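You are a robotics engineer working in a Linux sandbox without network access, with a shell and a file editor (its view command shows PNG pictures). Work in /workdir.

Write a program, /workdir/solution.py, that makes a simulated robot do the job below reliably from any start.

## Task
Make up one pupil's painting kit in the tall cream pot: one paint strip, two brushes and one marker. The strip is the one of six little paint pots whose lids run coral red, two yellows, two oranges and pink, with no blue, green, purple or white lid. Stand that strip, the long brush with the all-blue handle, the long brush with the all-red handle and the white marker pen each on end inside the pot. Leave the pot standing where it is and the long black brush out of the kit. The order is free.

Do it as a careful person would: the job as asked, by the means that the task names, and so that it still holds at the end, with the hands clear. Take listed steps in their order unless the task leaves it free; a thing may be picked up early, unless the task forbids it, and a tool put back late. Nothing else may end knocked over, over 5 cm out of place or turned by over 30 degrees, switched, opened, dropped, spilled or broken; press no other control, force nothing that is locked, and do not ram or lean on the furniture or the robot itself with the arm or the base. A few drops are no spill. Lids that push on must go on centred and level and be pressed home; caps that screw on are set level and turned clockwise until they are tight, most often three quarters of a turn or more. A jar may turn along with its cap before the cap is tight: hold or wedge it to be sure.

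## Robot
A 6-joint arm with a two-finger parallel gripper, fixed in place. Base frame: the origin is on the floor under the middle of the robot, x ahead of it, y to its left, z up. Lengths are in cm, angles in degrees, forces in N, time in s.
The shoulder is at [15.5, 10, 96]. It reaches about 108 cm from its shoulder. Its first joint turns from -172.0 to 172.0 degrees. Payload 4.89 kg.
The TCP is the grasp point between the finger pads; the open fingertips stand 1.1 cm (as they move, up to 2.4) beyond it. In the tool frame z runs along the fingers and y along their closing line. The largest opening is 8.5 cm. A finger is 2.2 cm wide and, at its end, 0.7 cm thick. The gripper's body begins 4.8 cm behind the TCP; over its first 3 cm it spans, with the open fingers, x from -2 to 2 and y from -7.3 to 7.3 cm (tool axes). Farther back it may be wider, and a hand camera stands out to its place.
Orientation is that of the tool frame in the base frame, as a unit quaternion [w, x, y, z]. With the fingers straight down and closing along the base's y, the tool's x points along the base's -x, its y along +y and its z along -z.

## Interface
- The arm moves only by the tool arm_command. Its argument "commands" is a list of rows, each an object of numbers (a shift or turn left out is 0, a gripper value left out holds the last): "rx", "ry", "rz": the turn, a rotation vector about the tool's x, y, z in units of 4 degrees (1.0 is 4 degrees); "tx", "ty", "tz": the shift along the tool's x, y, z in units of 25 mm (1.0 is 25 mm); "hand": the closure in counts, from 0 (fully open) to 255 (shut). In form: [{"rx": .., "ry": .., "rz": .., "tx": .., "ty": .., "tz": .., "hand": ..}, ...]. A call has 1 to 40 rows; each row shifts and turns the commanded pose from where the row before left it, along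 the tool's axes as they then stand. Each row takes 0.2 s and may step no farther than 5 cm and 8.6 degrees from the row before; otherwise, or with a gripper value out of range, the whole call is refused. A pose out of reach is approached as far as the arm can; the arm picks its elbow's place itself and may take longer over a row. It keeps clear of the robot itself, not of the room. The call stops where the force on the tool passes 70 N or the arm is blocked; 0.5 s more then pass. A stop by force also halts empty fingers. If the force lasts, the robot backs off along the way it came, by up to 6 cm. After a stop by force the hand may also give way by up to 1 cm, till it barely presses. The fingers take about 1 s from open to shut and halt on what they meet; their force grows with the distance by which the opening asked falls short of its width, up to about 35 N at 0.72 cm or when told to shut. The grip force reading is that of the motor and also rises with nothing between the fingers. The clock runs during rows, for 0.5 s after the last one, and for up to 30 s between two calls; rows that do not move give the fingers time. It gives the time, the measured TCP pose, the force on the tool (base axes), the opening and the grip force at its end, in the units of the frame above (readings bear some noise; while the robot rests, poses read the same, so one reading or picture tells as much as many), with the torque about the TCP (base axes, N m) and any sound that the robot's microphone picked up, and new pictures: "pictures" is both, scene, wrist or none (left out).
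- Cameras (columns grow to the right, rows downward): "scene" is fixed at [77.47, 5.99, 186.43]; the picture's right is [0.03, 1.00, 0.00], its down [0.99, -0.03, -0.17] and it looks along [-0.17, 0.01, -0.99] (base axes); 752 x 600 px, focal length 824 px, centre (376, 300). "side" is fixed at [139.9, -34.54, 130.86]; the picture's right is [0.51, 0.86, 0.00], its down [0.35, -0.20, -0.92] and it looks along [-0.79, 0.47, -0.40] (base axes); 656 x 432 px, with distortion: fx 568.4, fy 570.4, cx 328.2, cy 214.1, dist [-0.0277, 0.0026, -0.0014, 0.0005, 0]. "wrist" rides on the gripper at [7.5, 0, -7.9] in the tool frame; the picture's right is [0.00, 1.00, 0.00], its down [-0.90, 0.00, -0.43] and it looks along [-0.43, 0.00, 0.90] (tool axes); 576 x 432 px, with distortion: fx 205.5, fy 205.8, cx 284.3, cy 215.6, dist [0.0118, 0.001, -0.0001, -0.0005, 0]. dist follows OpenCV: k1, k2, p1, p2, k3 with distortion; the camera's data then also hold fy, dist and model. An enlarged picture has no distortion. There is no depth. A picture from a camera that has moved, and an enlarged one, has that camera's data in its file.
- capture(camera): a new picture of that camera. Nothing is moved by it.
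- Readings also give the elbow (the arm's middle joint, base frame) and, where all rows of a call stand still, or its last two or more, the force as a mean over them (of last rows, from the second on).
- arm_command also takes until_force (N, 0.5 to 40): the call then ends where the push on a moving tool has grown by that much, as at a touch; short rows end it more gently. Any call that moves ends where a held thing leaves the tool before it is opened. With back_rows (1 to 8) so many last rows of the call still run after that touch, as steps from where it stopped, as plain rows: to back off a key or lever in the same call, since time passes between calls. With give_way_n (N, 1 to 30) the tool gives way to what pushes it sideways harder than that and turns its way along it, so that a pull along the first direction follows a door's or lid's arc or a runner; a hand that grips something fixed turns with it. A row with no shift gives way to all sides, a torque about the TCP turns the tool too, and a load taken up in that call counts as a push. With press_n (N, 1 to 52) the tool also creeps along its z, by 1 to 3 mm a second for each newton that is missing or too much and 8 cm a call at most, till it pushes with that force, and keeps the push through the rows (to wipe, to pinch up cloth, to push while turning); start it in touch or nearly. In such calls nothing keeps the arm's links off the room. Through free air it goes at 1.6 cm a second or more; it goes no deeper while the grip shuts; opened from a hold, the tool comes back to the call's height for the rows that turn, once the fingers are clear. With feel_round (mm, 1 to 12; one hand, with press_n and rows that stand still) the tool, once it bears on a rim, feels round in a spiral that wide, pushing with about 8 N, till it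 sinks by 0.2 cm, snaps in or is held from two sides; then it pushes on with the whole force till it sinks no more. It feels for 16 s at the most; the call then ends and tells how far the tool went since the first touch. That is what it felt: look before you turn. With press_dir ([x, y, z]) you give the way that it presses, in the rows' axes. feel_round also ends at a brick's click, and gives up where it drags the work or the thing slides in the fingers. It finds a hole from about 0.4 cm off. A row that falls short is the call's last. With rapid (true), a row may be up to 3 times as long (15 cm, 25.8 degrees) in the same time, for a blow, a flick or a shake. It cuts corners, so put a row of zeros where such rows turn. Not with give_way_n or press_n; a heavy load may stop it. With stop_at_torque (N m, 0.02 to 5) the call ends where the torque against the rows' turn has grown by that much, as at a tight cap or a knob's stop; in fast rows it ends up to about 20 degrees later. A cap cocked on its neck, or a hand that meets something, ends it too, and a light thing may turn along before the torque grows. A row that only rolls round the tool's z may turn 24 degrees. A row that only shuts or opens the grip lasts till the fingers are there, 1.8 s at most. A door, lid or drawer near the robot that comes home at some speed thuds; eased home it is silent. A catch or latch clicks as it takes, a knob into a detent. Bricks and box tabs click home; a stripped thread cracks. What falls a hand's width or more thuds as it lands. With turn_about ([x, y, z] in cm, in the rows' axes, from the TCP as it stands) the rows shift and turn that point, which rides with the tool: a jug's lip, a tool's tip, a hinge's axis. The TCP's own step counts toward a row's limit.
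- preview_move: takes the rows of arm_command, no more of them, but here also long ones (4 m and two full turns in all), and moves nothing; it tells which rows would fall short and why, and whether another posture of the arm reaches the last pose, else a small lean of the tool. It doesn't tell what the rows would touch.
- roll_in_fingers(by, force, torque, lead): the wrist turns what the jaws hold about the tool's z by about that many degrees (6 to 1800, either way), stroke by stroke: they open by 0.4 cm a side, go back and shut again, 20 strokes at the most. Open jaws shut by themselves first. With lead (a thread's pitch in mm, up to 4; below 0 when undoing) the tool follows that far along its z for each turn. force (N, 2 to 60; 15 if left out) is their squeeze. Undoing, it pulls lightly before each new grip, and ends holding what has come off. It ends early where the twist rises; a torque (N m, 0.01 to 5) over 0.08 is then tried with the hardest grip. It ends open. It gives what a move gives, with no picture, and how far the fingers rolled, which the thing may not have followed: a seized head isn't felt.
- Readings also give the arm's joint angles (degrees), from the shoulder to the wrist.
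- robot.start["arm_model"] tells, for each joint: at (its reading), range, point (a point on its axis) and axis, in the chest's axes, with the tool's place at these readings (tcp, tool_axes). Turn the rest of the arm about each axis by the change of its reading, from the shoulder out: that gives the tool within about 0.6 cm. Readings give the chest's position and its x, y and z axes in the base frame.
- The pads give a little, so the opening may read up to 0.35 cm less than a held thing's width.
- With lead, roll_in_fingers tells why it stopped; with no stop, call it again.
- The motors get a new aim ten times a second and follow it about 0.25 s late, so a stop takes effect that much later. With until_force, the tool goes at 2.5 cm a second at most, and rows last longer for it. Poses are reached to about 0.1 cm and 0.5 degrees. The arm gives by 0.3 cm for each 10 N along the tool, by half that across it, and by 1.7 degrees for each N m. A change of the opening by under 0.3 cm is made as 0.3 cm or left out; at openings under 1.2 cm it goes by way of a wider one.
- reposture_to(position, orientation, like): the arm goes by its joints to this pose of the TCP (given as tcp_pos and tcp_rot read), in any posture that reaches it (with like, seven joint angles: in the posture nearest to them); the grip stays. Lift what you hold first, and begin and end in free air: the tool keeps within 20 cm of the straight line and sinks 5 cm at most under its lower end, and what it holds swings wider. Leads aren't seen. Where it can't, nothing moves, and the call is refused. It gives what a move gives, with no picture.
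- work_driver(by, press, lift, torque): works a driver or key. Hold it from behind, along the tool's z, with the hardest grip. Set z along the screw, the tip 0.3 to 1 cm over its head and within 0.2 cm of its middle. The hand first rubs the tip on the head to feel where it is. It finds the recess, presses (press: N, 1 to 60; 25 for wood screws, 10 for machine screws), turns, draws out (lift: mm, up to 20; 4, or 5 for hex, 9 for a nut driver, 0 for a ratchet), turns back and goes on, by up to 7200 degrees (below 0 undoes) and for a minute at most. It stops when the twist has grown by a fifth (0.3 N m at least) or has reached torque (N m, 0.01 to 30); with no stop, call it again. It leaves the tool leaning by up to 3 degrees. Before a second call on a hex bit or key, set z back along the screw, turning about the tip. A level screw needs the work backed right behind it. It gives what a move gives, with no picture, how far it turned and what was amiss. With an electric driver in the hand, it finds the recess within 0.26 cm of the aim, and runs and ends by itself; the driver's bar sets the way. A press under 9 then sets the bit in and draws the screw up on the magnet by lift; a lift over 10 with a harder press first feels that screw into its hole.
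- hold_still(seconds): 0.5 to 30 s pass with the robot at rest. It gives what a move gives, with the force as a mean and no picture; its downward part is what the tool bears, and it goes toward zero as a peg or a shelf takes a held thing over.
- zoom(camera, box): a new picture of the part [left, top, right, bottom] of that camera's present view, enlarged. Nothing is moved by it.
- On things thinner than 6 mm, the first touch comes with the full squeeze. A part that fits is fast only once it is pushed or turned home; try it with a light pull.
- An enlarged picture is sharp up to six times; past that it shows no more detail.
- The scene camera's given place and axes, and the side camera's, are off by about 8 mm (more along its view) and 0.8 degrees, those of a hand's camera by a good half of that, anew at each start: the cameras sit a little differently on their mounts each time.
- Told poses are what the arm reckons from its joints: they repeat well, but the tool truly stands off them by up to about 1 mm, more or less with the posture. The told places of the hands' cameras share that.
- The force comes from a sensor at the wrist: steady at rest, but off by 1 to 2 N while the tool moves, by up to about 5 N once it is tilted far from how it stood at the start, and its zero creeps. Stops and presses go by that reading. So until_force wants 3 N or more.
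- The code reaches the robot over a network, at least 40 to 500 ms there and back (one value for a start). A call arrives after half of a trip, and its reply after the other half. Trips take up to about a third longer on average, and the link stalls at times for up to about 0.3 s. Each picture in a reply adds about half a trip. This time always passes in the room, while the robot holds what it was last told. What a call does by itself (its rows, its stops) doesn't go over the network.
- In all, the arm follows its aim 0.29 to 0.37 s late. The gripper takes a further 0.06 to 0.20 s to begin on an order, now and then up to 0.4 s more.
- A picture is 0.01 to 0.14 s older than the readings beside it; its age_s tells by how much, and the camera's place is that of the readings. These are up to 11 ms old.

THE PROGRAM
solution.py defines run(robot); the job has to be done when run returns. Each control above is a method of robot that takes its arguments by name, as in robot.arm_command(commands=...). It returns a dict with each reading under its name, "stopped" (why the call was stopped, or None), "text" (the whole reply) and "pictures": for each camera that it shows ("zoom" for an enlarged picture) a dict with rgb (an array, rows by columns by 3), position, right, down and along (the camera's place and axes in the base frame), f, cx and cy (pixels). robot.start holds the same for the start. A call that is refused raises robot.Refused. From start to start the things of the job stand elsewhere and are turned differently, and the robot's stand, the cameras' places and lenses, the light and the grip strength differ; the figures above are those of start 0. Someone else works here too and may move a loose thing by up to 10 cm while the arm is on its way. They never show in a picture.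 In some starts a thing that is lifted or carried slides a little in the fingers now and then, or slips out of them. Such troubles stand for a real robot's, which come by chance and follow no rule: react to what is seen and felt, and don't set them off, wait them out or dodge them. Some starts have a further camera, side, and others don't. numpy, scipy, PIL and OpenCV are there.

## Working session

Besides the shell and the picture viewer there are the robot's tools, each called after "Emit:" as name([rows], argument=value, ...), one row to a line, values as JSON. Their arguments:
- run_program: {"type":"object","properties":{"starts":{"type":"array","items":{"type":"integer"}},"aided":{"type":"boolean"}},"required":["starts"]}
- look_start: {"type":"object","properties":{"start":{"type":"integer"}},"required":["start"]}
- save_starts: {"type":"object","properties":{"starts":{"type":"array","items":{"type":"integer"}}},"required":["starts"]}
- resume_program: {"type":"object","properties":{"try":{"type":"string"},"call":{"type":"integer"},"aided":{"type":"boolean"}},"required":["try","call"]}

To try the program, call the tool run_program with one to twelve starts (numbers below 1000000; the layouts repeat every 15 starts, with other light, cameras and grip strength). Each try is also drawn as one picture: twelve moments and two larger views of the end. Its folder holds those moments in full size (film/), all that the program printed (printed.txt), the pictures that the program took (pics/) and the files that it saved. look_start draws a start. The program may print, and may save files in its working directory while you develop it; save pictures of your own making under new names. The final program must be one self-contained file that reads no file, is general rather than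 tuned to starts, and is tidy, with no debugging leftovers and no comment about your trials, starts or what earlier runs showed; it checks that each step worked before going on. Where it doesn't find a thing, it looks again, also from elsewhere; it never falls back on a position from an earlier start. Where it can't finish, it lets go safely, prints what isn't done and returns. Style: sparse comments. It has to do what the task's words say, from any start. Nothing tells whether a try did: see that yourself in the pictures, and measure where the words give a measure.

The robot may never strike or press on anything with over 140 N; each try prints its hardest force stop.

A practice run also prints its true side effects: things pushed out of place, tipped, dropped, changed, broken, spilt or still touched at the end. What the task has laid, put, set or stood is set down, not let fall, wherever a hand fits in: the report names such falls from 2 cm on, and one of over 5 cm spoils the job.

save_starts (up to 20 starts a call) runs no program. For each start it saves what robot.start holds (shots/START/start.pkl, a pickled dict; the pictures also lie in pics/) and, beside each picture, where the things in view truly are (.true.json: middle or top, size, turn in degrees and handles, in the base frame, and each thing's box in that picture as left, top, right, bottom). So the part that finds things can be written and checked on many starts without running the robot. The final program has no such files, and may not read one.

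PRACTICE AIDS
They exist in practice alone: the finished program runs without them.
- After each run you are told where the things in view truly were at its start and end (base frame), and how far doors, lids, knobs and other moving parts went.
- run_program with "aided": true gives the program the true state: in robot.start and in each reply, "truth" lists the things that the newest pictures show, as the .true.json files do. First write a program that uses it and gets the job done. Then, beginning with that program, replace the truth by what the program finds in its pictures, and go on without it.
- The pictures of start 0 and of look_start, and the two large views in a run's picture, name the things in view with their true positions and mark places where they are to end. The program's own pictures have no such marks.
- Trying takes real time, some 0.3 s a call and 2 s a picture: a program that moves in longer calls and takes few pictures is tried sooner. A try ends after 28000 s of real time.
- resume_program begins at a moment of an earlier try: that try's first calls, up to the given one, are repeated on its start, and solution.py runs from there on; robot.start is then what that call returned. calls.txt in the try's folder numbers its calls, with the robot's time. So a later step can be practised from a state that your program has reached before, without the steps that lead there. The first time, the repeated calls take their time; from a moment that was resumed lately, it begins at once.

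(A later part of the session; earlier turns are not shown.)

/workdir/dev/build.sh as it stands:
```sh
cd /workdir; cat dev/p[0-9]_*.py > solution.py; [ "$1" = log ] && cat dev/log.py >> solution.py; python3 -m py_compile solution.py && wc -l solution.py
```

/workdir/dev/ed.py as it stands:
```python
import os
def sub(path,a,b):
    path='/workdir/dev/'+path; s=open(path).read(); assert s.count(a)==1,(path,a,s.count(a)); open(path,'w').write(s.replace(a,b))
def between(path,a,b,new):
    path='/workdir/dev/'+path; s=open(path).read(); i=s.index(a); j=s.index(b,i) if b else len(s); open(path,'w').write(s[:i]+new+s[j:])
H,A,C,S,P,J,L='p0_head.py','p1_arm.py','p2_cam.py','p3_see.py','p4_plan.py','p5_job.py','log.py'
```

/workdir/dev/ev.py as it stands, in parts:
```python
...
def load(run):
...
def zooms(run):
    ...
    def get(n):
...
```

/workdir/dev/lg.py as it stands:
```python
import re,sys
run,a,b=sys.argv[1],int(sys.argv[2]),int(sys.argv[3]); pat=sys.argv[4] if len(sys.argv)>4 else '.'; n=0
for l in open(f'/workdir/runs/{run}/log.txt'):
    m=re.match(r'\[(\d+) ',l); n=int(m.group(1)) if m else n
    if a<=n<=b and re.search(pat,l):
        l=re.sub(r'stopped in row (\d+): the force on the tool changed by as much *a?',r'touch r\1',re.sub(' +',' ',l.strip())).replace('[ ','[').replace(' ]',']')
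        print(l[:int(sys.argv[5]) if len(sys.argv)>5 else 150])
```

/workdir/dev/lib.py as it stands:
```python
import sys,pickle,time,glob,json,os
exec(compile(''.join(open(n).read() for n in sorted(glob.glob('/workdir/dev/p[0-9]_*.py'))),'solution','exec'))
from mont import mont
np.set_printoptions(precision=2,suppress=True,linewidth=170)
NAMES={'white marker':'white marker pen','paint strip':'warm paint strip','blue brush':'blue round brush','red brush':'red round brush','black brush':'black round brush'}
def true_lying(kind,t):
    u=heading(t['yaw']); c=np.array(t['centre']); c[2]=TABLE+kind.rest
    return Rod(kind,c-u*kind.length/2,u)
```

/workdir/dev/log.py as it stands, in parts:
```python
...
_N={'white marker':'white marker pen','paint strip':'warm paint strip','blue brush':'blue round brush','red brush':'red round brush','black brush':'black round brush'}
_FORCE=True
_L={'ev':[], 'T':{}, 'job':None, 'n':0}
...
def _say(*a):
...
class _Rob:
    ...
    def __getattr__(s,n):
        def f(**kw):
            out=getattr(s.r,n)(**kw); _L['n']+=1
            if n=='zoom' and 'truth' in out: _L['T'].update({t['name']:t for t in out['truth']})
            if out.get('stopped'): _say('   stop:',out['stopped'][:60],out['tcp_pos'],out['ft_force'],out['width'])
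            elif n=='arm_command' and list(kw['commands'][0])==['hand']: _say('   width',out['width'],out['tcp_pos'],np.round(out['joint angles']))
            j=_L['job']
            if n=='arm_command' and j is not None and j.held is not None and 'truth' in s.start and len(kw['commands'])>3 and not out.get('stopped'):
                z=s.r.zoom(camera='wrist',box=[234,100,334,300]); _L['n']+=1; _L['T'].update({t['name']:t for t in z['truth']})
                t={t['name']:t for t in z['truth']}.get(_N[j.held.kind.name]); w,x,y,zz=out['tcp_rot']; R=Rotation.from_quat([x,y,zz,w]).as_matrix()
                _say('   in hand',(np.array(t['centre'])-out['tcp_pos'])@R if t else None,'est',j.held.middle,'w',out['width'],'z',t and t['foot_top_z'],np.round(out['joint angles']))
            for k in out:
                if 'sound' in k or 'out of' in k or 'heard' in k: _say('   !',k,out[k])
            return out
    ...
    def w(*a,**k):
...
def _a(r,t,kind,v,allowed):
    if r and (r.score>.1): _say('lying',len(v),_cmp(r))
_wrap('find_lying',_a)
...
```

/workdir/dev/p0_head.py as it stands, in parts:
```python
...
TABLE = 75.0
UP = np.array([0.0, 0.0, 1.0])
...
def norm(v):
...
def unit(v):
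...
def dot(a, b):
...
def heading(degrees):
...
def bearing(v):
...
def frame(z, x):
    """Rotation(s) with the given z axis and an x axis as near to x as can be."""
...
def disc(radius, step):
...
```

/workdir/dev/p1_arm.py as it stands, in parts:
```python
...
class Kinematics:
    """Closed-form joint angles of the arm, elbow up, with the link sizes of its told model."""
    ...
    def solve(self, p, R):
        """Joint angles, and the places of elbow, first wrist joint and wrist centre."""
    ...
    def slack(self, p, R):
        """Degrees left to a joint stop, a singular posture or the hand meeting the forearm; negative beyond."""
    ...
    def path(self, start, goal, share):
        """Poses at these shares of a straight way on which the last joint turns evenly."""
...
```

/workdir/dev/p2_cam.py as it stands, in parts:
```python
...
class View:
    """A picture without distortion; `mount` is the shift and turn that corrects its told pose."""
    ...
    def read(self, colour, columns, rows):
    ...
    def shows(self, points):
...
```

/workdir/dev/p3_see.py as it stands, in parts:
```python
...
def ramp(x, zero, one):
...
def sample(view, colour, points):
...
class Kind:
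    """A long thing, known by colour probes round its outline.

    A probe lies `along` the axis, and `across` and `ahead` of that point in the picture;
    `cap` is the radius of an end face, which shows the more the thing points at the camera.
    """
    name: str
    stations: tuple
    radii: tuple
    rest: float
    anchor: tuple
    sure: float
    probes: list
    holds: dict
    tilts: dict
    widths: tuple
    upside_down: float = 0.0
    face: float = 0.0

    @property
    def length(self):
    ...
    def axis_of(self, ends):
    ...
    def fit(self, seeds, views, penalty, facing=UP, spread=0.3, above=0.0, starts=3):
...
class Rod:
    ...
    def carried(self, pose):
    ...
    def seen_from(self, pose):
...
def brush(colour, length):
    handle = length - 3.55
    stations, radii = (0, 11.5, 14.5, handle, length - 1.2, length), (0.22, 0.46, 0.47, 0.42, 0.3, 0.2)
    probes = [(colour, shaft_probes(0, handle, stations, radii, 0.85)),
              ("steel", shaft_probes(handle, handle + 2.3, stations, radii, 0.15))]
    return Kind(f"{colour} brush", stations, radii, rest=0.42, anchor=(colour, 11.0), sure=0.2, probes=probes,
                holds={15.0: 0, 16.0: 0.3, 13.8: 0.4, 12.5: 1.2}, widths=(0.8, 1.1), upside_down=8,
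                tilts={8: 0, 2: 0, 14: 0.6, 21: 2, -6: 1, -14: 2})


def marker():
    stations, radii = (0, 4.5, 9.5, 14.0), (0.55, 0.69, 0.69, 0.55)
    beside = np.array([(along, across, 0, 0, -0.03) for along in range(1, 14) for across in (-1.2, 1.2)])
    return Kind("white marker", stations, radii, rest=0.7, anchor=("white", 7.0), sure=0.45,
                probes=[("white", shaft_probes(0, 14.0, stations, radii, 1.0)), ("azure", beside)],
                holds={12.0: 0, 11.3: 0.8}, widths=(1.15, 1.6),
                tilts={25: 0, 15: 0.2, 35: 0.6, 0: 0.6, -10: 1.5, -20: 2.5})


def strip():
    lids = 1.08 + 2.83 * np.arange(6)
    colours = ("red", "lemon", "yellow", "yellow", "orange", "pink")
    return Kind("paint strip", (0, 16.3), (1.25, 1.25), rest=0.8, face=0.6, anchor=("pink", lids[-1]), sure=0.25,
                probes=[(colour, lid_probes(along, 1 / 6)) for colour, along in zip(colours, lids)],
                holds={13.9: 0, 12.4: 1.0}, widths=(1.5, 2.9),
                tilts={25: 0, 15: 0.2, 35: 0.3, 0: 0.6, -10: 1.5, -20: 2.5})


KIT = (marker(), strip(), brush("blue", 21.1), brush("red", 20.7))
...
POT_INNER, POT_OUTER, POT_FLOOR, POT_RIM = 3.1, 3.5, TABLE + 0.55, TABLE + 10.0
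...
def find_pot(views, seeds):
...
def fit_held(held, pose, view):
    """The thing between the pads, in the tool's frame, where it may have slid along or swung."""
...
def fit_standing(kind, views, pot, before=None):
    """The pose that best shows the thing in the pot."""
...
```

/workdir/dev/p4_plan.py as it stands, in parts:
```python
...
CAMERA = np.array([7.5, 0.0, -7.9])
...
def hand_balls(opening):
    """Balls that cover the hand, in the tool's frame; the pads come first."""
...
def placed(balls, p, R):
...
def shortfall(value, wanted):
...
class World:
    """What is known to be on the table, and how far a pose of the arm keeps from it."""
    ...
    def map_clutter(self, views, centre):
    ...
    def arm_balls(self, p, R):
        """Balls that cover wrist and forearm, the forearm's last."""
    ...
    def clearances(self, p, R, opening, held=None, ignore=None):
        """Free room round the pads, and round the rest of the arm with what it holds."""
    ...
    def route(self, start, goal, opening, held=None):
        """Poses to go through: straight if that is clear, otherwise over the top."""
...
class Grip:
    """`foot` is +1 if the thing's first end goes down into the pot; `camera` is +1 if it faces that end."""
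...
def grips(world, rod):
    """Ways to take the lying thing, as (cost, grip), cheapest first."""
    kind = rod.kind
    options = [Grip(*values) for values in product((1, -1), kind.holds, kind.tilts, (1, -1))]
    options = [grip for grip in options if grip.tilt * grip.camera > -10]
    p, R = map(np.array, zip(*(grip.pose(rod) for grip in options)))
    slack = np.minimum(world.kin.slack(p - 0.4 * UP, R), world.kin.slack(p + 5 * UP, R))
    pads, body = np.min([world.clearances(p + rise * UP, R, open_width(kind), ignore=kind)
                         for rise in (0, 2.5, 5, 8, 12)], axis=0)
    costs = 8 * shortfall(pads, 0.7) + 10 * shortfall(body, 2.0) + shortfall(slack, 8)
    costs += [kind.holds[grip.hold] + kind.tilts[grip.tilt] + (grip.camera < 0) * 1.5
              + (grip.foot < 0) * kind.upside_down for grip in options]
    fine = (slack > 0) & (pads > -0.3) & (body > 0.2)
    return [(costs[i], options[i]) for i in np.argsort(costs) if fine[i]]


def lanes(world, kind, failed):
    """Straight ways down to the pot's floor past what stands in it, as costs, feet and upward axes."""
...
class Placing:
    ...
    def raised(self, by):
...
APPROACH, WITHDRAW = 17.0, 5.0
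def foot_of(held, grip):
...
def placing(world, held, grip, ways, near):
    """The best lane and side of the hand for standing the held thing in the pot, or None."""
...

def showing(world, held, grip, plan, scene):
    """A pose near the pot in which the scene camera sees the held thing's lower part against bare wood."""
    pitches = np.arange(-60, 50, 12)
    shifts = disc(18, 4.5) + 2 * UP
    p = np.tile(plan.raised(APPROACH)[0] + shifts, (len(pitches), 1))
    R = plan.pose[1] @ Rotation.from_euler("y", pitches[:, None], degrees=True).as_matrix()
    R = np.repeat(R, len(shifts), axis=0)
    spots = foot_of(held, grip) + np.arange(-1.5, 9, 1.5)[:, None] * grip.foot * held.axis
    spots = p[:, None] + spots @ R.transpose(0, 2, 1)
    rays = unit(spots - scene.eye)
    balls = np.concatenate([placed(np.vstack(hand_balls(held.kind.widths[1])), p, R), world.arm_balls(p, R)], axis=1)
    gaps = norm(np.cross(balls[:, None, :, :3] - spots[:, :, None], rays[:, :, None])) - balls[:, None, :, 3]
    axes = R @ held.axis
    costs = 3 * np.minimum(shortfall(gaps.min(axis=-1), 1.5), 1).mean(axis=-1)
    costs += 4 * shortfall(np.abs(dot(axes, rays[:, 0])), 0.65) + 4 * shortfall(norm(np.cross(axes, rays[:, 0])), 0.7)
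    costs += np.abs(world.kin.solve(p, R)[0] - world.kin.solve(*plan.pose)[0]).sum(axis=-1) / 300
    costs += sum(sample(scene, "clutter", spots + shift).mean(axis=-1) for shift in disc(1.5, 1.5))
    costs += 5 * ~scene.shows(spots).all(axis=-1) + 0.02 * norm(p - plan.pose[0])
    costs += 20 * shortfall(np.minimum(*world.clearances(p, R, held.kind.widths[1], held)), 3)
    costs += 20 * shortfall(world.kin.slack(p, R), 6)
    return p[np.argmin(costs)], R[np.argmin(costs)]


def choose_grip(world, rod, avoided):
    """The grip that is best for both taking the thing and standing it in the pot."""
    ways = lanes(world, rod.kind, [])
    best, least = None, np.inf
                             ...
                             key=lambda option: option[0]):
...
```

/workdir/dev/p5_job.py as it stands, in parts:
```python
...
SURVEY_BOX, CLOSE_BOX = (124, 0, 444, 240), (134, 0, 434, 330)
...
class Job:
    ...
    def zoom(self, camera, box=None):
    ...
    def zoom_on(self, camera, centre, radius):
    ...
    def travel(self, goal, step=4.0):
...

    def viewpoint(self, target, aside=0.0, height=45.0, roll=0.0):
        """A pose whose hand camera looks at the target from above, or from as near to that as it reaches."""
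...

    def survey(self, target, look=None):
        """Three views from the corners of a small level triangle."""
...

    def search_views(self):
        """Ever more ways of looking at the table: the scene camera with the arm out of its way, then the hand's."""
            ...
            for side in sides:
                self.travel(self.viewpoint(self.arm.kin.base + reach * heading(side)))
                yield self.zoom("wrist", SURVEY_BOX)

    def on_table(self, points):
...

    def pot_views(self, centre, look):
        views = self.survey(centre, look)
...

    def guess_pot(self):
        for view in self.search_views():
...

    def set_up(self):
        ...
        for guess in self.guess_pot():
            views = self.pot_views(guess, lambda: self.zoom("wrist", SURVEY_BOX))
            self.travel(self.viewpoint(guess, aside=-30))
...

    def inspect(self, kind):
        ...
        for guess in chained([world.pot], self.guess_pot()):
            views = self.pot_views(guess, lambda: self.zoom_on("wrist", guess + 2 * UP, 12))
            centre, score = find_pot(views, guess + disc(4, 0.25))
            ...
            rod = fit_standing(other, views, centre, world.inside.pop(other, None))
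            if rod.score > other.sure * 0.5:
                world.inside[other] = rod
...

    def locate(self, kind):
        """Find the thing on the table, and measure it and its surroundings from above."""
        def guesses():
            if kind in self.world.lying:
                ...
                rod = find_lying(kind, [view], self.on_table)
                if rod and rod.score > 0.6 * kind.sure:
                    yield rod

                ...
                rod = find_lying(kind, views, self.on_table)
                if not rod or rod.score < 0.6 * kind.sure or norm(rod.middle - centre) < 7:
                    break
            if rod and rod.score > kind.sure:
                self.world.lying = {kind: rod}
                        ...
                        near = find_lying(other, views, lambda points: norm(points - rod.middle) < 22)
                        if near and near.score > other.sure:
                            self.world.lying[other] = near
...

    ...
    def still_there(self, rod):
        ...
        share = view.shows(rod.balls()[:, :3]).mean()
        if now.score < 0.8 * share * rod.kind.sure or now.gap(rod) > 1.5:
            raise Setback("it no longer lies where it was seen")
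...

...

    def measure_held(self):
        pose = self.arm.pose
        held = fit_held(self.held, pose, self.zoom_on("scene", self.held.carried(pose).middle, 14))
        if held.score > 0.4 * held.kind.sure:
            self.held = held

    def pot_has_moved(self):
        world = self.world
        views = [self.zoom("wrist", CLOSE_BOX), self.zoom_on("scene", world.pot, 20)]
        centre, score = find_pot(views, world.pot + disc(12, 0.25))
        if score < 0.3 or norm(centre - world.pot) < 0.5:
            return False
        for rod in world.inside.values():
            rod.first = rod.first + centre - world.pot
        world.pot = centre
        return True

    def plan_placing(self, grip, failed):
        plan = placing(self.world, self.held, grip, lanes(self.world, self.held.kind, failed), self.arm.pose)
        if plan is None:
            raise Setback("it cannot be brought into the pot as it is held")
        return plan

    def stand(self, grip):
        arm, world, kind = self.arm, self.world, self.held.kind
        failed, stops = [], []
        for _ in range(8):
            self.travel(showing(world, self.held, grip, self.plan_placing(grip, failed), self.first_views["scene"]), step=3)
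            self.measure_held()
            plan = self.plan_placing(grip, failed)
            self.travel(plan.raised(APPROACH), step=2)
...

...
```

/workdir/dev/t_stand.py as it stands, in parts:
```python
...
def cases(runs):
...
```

View /workdir/v/a.png

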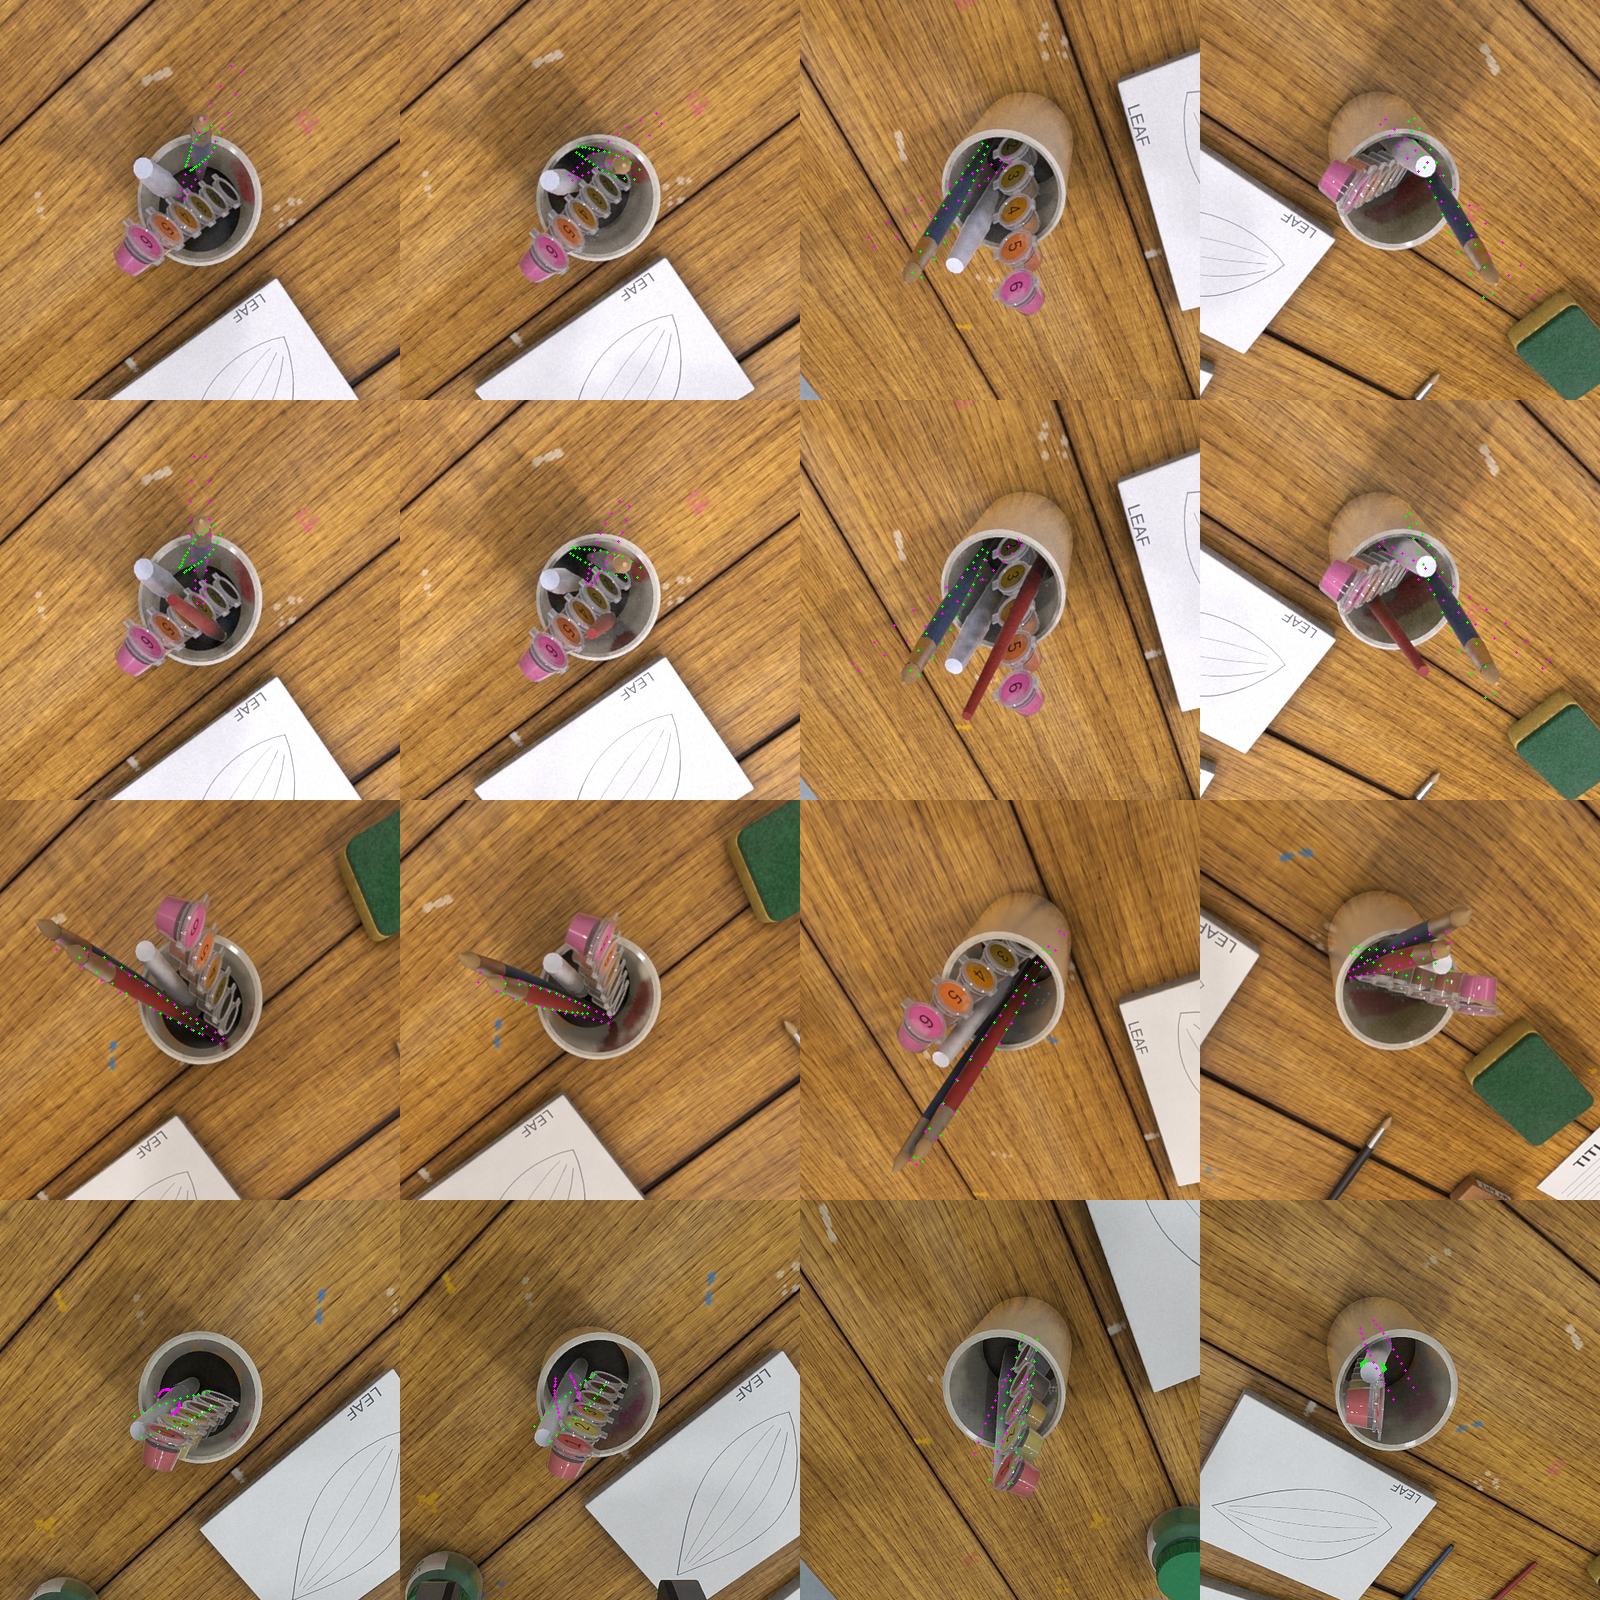

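```bash
cd /workdir/dev; python3 - <<'E'
from ed import *
between(S,"    def match(self","    def fit(self",'''    def evidence(self, first, axis, view, above):
        """Colour evidence for each pose in one view; what is lower than `above` fades out."""
        start, way = (first - view.eye) @ view.axes, axis @ view.axes
        start, way, side = (np.float32(v.T[..., None]) for v in (start, way, unit(np.cross(way, start))))
        total = 0
        for colour, probes in self.probes:
            along, across, ahead, cap, weight = np.float32(probes.T)
            points = start + along * way
            ray = points / np.sqrt((points ** 2).sum(axis=0))
            ahead = ahead + cap * np.abs((way * ray).sum(axis=0))
            x, y, z = points + across * side + ahead * np.cross(ray, side, axis=0)
            scale = view.f / np.maximum(z, 1e-3)
            values = view.read(colour, view.centre[0] + scale * x, view.centre[1] + scale * y)
            total += (values * ramp(first[:, 2:] + along * axis[:, 2:], above - 3, above)) @ weight
        return total

    def match(self, ends, views, above=0.0):
        """Mean evidence for each pair of ends; a view counts the less, the more end-on it is."""
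        first, axis = self.axis_of(ends)
        shares = [0.05 + norm(np.cross(axis, unit(first - view.eye))) for view in views]
        return np.average([self.evidence(first, axis, view, above) for view in views], axis=0, weights=shares)

''')
E
time python3 t_stand.py 011_start{7,8,9,10,11,12};  cd ..; python3 dev/lg.py 011_start9 188 215 'grip|lying|place' 200
```

```text
white marker present [0.14 0.15 0.15 0.28] absent [] err med [ 0.59  0.29  1.05 -0.04] max [2.09 0.73 1.55 0.32] 3.0s [('rt7', 96), ('rt7', 179)]
paint strip present [0.08 0.09 0.09 0.14] absent [0.01 0.01 0.03 0.03] err med [0.95 0.51 0.6  0.16] max [3.07 1.13 1.6  0.35] 1.7s [('rt7', 96), ('t10', 190), ('t11', 97), ('t11', 139), ('t11', 181), ('t12', 180)]
blue brush present [0.09 0.2  0.22 0.44] absent [0.06 0.06 0.06 0.06] err med [0.8  0.27 0.38 0.42] max [2.23 0.84 0.57 0.67] 3.2s [('rt9', 187), ('rt9', 228)]
red brush present [0.36 0.44 0.46 0.46] absent [0.06 0.07 0.08 0.08] err med [0.94 0.39 0.37 0.32] max [3.51 1.25 1.03 0.67] 2.8s [('rt9', 228)]
[193 491s] lying 3 red brush mid [76.66 47.83 75.47] az 48 el 0 low 75.4 sc 0.56 | err [0.16 0.13 -0.03] yaw 48.0 tilt 1 z [74.8, 76.1]
[193 491s] lying 3 black brush mid [72.07 36.91 75.34] az -130 el 0 low 75.3 sc 0.75 | err [-0.03 -0.09 -0.16] yaw -130.0 tilt 1 z [74.8, 76.1]
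[193 491s] grip Grip(foot=-1, hold=15.0, tilt=14, camera=1) q [22. 51. 77. 140. 84. 155.] clear [1.36 1.96] 1s
[205 521s] place cost 2.37 foot [1.5 1.8] axis [0. -0.03 1.] toolz [-0.25 -0.93 -0.28] q [15. 56. 54. 50. 146. 154.] clear [1.94 3.5] free 0.41 z 90.95
[208 527s] place cost 2.27 foot [1.5 1.8] axis [0. -0.03 1.] toolz [-0.25 -0.93 -0.28] q [15. 56. 55. 51. 146. 154.] clear [1.94 3.5] free 0.41 z 90.96
real	2m21.181s
user	4m19.891s
sys	0m6.634s
```

```bash
cd /workdir/dev; cat > /tmp/a.py <<'E'
import sys; sys.path.insert(0,'/workdir/dev')
from t_stand import *
for run in ['011_start9','011_start11','011_start12']:
  for _,n,g in cases([run]):
    for e in g:
        if 'blue' in e['rod'].kind.name:
            r=fit_standing(e['rod'].kind,g[0]['views'],g[0]['pot'],None); print(run,n,round(r.score,2),r.middle,r.axis,g[0]['truth'][NAMES['blue brush']]['centre'])
st=pickle.load(open('/workdir/shots/9/start.pkl','rb')); w=World(Kinematics(st))
g=[g for _,m,g in cases(['011_start9']) if m==187][0]; w.pot=g[0]['pot']; w.inside={e['rod'].kind:e['rod'] for e in g}
k=KIT[3]; rod=true_lying(k,g[0]['truth'][NAMES[k.name]]); w.lying={k:rod}
z=zooms('011_start9'); w.map_clutter([z(n) for n in (189,191,193)],rod.middle)
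ways=lanes(w,k,[])
for c,gr in grips(w,rod)[:60:4]:
    pose=gr.pose(rod); pl=placing(w,rod.seen_from(pose),gr,ways,pose); print(round(c,2),gr,pl and round(pl.cost,2))
print(choose_grip(w,rod,[]), w.kin.limits)
for gr in (Grip(1,15,8,1),Grip(1,15,8,-1),Grip(1,15,2,-1)):
    p,R=gr.pose(rod); print(w.kin.solve(p,R)[0],w.kin.slack(p,R),w.clearances(p[None],R[None],2.4,ignore=k))
E
python3 /tmp/a.py
```

```text
011_start9 187 0.22 [66.3   7.06 86.16] [0.01 0.01 1.  ] [66.2, 7.0, 86.1]
011_start9 228 0.2 [66.33  7.11 86.15] [ 0.03 -0.03  1.  ] [66.2, 7.0, 86.1]
011_start11 139 0.44 [65.53 18.59 85.17] [0.1  0.41 0.91] [65.6, 18.5, 84.9]
011_start11 181 0.44 [65.5  18.58 85.14] [0.1  0.42 0.9 ] [65.6, 18.5, 84.9]
011_start12 139 0.44 [50.36 29.13 85.37] [ 0.06 -0.38  0.92] [50.2, 29.2, 85.3]
011_start12 180 0.44 [51.36 28.9  85.17] [ 0.08 -0.42  0.91] [51.2, 29.1, 84.9]
0.09 Grip(foot=1, hold=15.0, tilt=2, camera=1) 9.52
1.4 Grip(foot=1, hold=13.8, tilt=-6, camera=1) 8.34
2.2 Grip(foot=1, hold=12.5, tilt=-6, camera=1) 11.35
3.08 Grip(foot=1, hold=12.5, tilt=8, camera=-1) 6.49
4.7 Grip(foot=1, hold=12.5, tilt=-14, camera=-1) None
8.3 Grip(foot=-1, hold=16.0, tilt=2, camera=1) 5.25
8.6 Grip(foot=-1, hold=15.0, tilt=14, camera=1) 2.44
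9.2 Grip(foot=-1, hold=12.5, tilt=8, camera=1) 3.51
9.4 Grip(foot=-1, hold=13.8, tilt=-6, camera=1) 7.88
9.8 Grip(foot=-1, hold=16.0, tilt=8, camera=-1) 4.39
10.0 Grip(foot=-1, hold=15.0, tilt=21, camera=1) 2.26
10.5 Grip(foot=-1, hold=15.0, tilt=-6, camera=-1) 6.62
10.9 Grip(foot=-1, hold=13.8, tilt=-6, camera=-1) 7.2
11.7 Grip(foot=-1, hold=12.5, tilt=-6, camera=-1) 8.43
Grip(foot=1, hold=12.5, tilt=8, camera=1) [[-170.  170.]
 [ -95.  112.]
 [   2.  164.]
 [ -66.  273.]
 [-170.  170.]
 [-175.  175.]]
[ 27.02  85.3    0.    77.83  92.86 -20.8 ] -16.0 (array([1.13]), array([2.25]))
[ 27.02  85.3    0.    77.83  92.86 159.2 ] -16.0 (array([1.13]), array([2.25]))
[ 26.41  73.63  25.28  97.05  90.74 158.42] 9.283110987225232 (array([1.15]), array([2.39]))
```

```bash
cd /workdir/dev; cat > /tmp/a.py <<'E'
import sys; sys.path.insert(0,'/workdir/dev')
from lib import *
for f in sorted(glob.glob('/workdir/runs/0[01][671]_*/ev.pkl')):
    ev=pickle.load(open(f,'rb')); s=int(f.split('start')[1].split('/')[0])
    first={}
    for g in glob.glob(f'/workdir/shots/{s}/pics/*.true.json'):
        d=json.load(open(g)); d=d if isinstance(d,list) else d.get('things',d)
        first.update({t['name']:t for t in d})
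    out=[]; 
    for e in ev:
        for n,t in e.get('truth',{}).items():
            if n in first and t['centre'][2]<first[n]['centre'][2]+1:
                d=norm(np.array(t['centre'])-first[n]['centre'])
                if d>0.8: out.append((n,e['n'],round(d,1))); first[n]=t
    print(f[14:25],out)
E
python3 /tmp/a.py
```

```text
006_start0/ [('coral paint lid', 103, np.float64(27.9))]
007_start1/ [('pink paint lid', 101, np.float64(16.0)), ('pink paint lid', 144, np.float64(0.8))]
007_start2/ [('brush pot', 112, np.float64(1.0)), ('coral paint lid', 269, np.float64(29.2)), ('coral paint lid', 326, np.float64(0.8))]
007_start3/ [('pink paint lid', 108, np.float64(29.0)), ('pink paint lid', 208, np.float64(1.5)), ('brush pot', 270, np.float64(2.8)), ('pink paint lid', 270, np.float64(2.9)), ('red round brush', 287, np.float64(13.9))]
007_start4/ [('pink paint lid', 89, np.float64(11.3))]
007_start5/ [('warm paint strip', 103, np.float64(1.4)), ('coral paint lid', 103, np.float64(0.9)), ('lemon paint lid', 103, np.float64(0.9)), ('yellow paint lid', 103, np.float64(1.2)), ('amber paint lid', 103, np.float64(1.5)), ('orange paint lid', 103, np.float64(1.8)), ('pink paint lid', 103, np.float64(2.2)), ('coral paint lid', 178, np.float64(28.2))]
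007_start6/ [('coral paint lid', 91, np.float64(26.7)), ('blue round brush', 156, np.float64(47.6))]
011_start10 []
011_start11 [('red round brush', 181, np.float64(18.7))]
011_start12 [('coral paint lid', 97, np.float64(17.8)), ('coral paint lid', 180, np.float64(0.9))]
011_start7/ [('pink paint lid', 96, np.float64(21.7))]
011_start8/ [('coral paint lid', 96, np.float64(18.2))]
011_start9/ []
```

```bash
cd /workdir/dev; python3 - <<'E'
from ed import *
between(P,"def showing(","def choose_grip(",'''def showing(world, held, grip, plan, scene, tried):
    """A pose near the pot in which the scene camera sees both the pot and, against bare wood, the held thing."""
    angles = np.array(list(product((-40, 0, 40), range(-54, 55, 18), (-60, -30, 0, 30, 60))))
    R = (Rotation.from_euler("z", angles[:, :1], degrees=True).as_matrix() @ plan.pose[1]
         @ Rotation.from_euler("YZ", angles[:, 1:], degrees=True).as_matrix())
    shifts = disc(18, 6) + UP
    p, R = np.tile(plan.raised(APPROACH)[0] + shifts, (len(R), 1)), np.repeat(R, len(shifts), axis=0)
    slack = world.kin.slack(p, R)
    p, R, slack = (values[slack > 0] for values in (p, R, slack))
    balls = np.concatenate([placed(np.vstack(hand_balls(held.kind.widths[1])), p, R), world.arm_balls(p, R)], axis=1)

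    def hidden(spots):
        rays, offsets = unit(spots - scene.eye), balls[..., :3] - scene.eye
        gaps = np.sqrt(np.maximum(dot(offsets, offsets)[:, None] - (rays @ offsets.transpose(0, 2, 1)) ** 2, 0))
        return np.minimum(shortfall((gaps - balls[:, None, :, 3]).min(axis=-1), 1.5), 1).mean(axis=-1)

    spots = foot_of(held, grip) + np.arange(-1.5, 9, 1.5)[:, None] * grip.foot * held.axis
    spots = p[:, None] + spots @ R.transpose(0, 2, 1)
    ray, axes = unit(spots[:, 0] - scene.eye), R @ held.axis
    costs = 10 * hidden(spots) + 2 * hidden(world.pot + POT_OUTER * heading(np.arange(0, 360, 45)))
    for way in (axes, np.cross(axes, R[..., 1])):
        costs += 8 * shortfall(norm(np.cross(way, ray)), 0.7)
    costs += 1.5 * shortfall(np.abs(dot(R[..., 1], ray)), 0.6)
    costs += sum(sample(scene, "clutter", spots + shift).mean(axis=-1) for shift in disc(1.5, 1.5))
    costs += np.abs(world.kin.solve(p, R)[0] - world.kin.solve(*plan.pose)[0]).sum(axis=-1) / 200
    costs += 5 * ~scene.shows(spots).all(axis=-1) + 0.02 * norm(p - plan.pose[0]) + 5 * shortfall(slack, 10)
    costs += 20 * shortfall(np.minimum(*world.clearances(p, R, held.kind.widths[1], held)), 3)
    for pose in tried:
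        costs += 6 * shortfall(norm(p - pose[0]) + 10 * norm((R - pose[1]).reshape(-1, 9)), 30)
    return p[np.argmin(costs)], R[np.argmin(costs)]


''')
sub(P,"(grip.camera < 0) * 1.5","(grip.camera < 0) * 1.0")
sub(S,"    sure: float\n","    sure: dict\n")
sub(S,'''    `cap` is the radius of an end face, which shows the more the thing points at the camera.
''','''    `cap` is the radius of an end face, which shows the more the thing points at the camera.
    `sure` is the evidence that proves it to be there; `holds` and `tilts` give the cost of each grip.
''')
sub(S,'''anchor=(colour, 11.0), sure=0.2, probes=probes,
''','''anchor=(colour, 11.0), probes=probes,
                sure={"lying": 0.2, "held": 0.25, "standing": 0.13},
''')
sub(S,"upside_down=8","upside_down=10")
sub(S,'''anchor=("white", 7.0), sure=0.45,
''','''anchor=("white", 7.0),
                sure={"lying": 0.45, "held": 0.35, "standing": 0.12},
''')
sub(S,'''anchor=("pink", lids[-1]), sure=0.25,
''','''anchor=("pink", lids[-1]),
                sure={"lying": 0.25, "held": 0.13, "standing": 0.05},
''')
between(J,"    def viewpoint(","    def survey(",'''    def viewpoint(self, target, aside=0.0, back=0.0, height=45.0, roll=0.0):
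        """A pose whose hand camera looks at the target from above, or from as near to that as it reaches."""
        target = np.append(target[:2], TABLE)
        out = unit((target - self.arm.kin.base) * [1, 1, 0])
        eyes = target + aside * np.cross(UP, out) + height * UP - np.arange(back - 2, 60)[:, None] * out
        R = frame(target - eyes, -heading(bearing(out) + roll))
        p = eyes - R @ CAMERA
        best = np.argmax(self.arm.kin.slack(p, R) > 8)
        return p[best], R[best]

''')
between(J,"    def survey(","    def search_views(",'''    def look_from(self, pose):
        self.travel(pose)
        return self.zoom("wrist", SURVEY_BOX)

    def survey(self, target):
        """Three views from the corners of a small level triangle."""
        p, R = self.viewpoint(target)
        out = bearing(p - self.arm.kin.base)
        return [self.look_from((p + shift, R)) for shift in (0, 5.5 * heading(out + 150), 5.5 * heading(out - 150))]

''')
sub(J,'''                self.travel(self.viewpoint(self.arm.kin.base + reach * heading(side)))
                yield self.zoom("wrist", SURVEY_BOX)
''','''                yield self.look_from(self.viewpoint(self.arm.kin.base + reach * heading(side)))
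''')
between(J,"    def pot_views(","    def guess_pot(",'''    def side_viewpoints(self, target):
        return [self.viewpoint(target, aside=13 * side, height=41, roll=-75 * side) for side in (1, -1)]

    def pot_views(self, centre):
        left, right = self.side_viewpoints(centre)
        views = []
        for pose in (left, self.viewpoint(centre), self.viewpoint(centre, back=16, height=41), right):
            self.travel(pose)
            views.append(self.zoom_on("wrist", centre + 2 * UP, 12))
        return views

''')
sub(J,'''self.pot_views(guess, lambda: self.zoom("wrist", SURVEY_BOX))''','''self.survey(guess) + [self.look_from(pose) for pose in self.side_viewpoints(guess)]''')
sub(J,'''self.pot_views(guess, lambda: self.zoom_on("wrist", guess + 2 * UP, 12))''','''self.pot_views(guess)''')
sub(J,"if rod.score > other.sure * 0.5:",'''if rod.score > other.sure["standing"] * (1 if other is kind else 0.6):''')
sub(J,'''        def guesses():''','''        sure = kind.sure["lying"]

        def guesses():''')
sub(J,"if rod and rod.score > 0.6 * kind.sure:","if rod and rod.score > 0.6 * sure:")
sub(J,"rod.score < 0.6 * kind.sure or","rod.score < 0.6 * sure or")
sub(J,"if rod and rod.score > kind.sure:","if rod and rod.score > sure:")
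sub(J,"near.score > other.sure:",'near.score > other.sure["lying"]:')
sub(J,"share * rod.kind.sure or",'share * rod.kind.sure["lying"] or')
between(J,"    def measure_held(","    def plan_placing(",'''    def measure_held(self):
        """Note how the thing now sits in the fingers; false if the scene camera cannot tell."""
        pose = self.arm.pose
        held = fit_held(self.held, pose, self.zoom_on("scene", self.held.carried(pose).middle, 14))
        if held.score < held.kind.sure["held"]:
            return False
        self.held = held
        return True

    def show(self, grip, failed):
        tried = []
        while len(tried) < 3:
            plan = self.plan_placing(grip, failed)
            tried.append(showing(self.world, self.held, grip, plan, self.first_views["scene"], tried))
            self.travel(tried[-1], step=3)
            if not self.pot_has_moved() and self.measure_held():
                return

    def pot_has_moved(self):
        world = self.world
        centre, score = find_pot([self.zoom_on("scene", world.pot, 20)], world.pot + disc(12, 0.25))
        if score < 0.55 or norm(centre - world.pot) < 0.6:
            return False
        for rod in world.inside.values():
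            rod.first = rod.first + centre - world.pot
        world.pot = centre
        return True

''')
sub(J,'''            self.travel(showing(world, self.held, grip, self.plan_placing(grip, failed), self.first_views["scene"]), step=3)
            self.measure_held()
''','''            self.show(grip, failed)
''')
sub(L,"_FORCE=True","_FORCE=False")
sub(L,"if r and (r.score>.1)","if r and (r.score>.12)")
sub(L,'''            if n=='arm_command' and j is not None and j.held''','''            if n=='arm_command' and j is not None and j.held is not None and not out.get('stopped') and len(kw['commands'])>3 and 'truth' not in s.start: _say('   w',out['width'])
            if n=='arm_command' and j is not None and j.held''')
E
cat > /tmp/a.py <<'E'
import sys; sys.path.insert(0,'/workdir/dev')
from t_stand import *
for s in (9,10,11,12):
    st=pickle.load(open(f'/workdir/shots/{s}/start.pkl','rb')); w=World(Kinematics(st)); scene=View(st['pictures']['scene'],np.zeros(6))
    G=[g for _,m,g in cases([f'011_start{s}'])]; g=G[-2]; w.pot=g[0]['pot']; w.inside={e['rod'].kind:e['rod'] for e in g}
    k=KIT[3]; rod=true_lying(k,g[0]['truth'][NAMES[k.name]]); w.lying={k:rod}
    gr=choose_grip(w,rod,[]); pose=gr.pose(rod); held=rod.seen_from(pose); pl=placing(w,held,gr,lanes(w,k,[]),pose); tried=[]
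    print(s,gr,round(pl.cost,2),w.kin.solve(*pl.pose)[0].round())
    for i in range(3):
        t0=time.time(); p,R=showing(w,held,gr,pl,scene,tried); tried.append((p,R)); ray=unit(p-scene.eye)
        print('  ',p-w.pot,w.kin.solve(p,R)[0].round(),'axis.ray',round(abs(ray@R@held.axis),2),'y.ray',round(abs(ray@R[:,1]),2),len(w.route((pose[0]+12*UP,pose[1]),(p,R),1,held)),len(w.route((p,R),pl.raised(17),1,held)),f'{time.time()-t0:.1f}s')
E
python3 /tmp/a.py
```

```text
9 Grip(foot=1, hold=12.5, tilt=8, camera=1) 3.83 [ 14.  60.  52.  47. 147. 152.]
   [ 3.91 18.05 21.12] [ 23.  34.  66.  96. 130. 147.] axis.ray 0.48 y.ray 0.7 1 1 0.4s
   [-14.09   0.05  21.12] [ 13.  20.  86.  66. 136. 163.] axis.ray 0.65 y.ray 0.59 1 2 0.4s
   [ -8.09 -11.95  21.12] [  1.  10. 118. 157. 143. 109.] axis.ray 0.33 y.ray 0.84 3 2 0.3s
10 Grip(foot=1, hold=12.5, tilt=2, camera=1) 2.23 [ 13.  64.  45.  41. 150. 160.]
   [-10.32   3.85  21.02] [ 18.  40.  62.  32. 145. 103.] axis.ray 0.67 y.ray 0.73 1 2 0.5s
   [ 1.68 15.85 21.02] [ 19.  51.  30.  53. 124. 163.] axis.ray 0.75 y.ray 0.56 1 1 0.2s
   [-10.32  -8.15  21.02] [  6.  23.  84.  74. 144. 158.] axis.ray 0.72 y.ray 0.63 4 2 0.4s
11 Grip(foot=1, hold=15.0, tilt=-6, camera=-1) 1.44 [-15.  60.  54.  26.  45.   7.]
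   [ -2.17 -10.24  23.27] [-23.  52.  55.  -4.  53.  53.] axis.ray 0.46 y.ray 0.87 2 2 0.3s
   [  3.83 -16.24  23.27] [-26.  59.  29.  -0.  56. -53.] axis.ray 0.47 y.ray 0.79 1 1 0.2s
   [ 3.83 13.76 23.27] [ -3.  65.  31. -25.  35.  41.] axis.ray 0.27 y.ray 0.91 1 2 0.2s
12 Grip(foot=1, hold=15.0, tilt=8, camera=1) 2.21 [ 42.  47.  70.  50. 136. 165.]
   [  3.18 -12.5   23.68] [ 27.  20.  83.  69. 139. 163.] axis.ray 0.42 y.ray 0.86 1 2 0.3s
   [-14.82  -0.5   23.68] [ 46.  17.  83.  53. 126. 154.] axis.ray 0.74 y.ray 0.66 1 1 0.2s
   [ 9.18  5.5  23.68] [ 26.  35.  49.  66. 100. 158.] axis.ray 0.34 y.ray 0.58 1 1 0.2s
```

```bash
cd /workdir; sh dev/build.sh log; python3 -c "import ast;ast.parse(open('solution.py').read())"
```

```text
1305 solution.py
```

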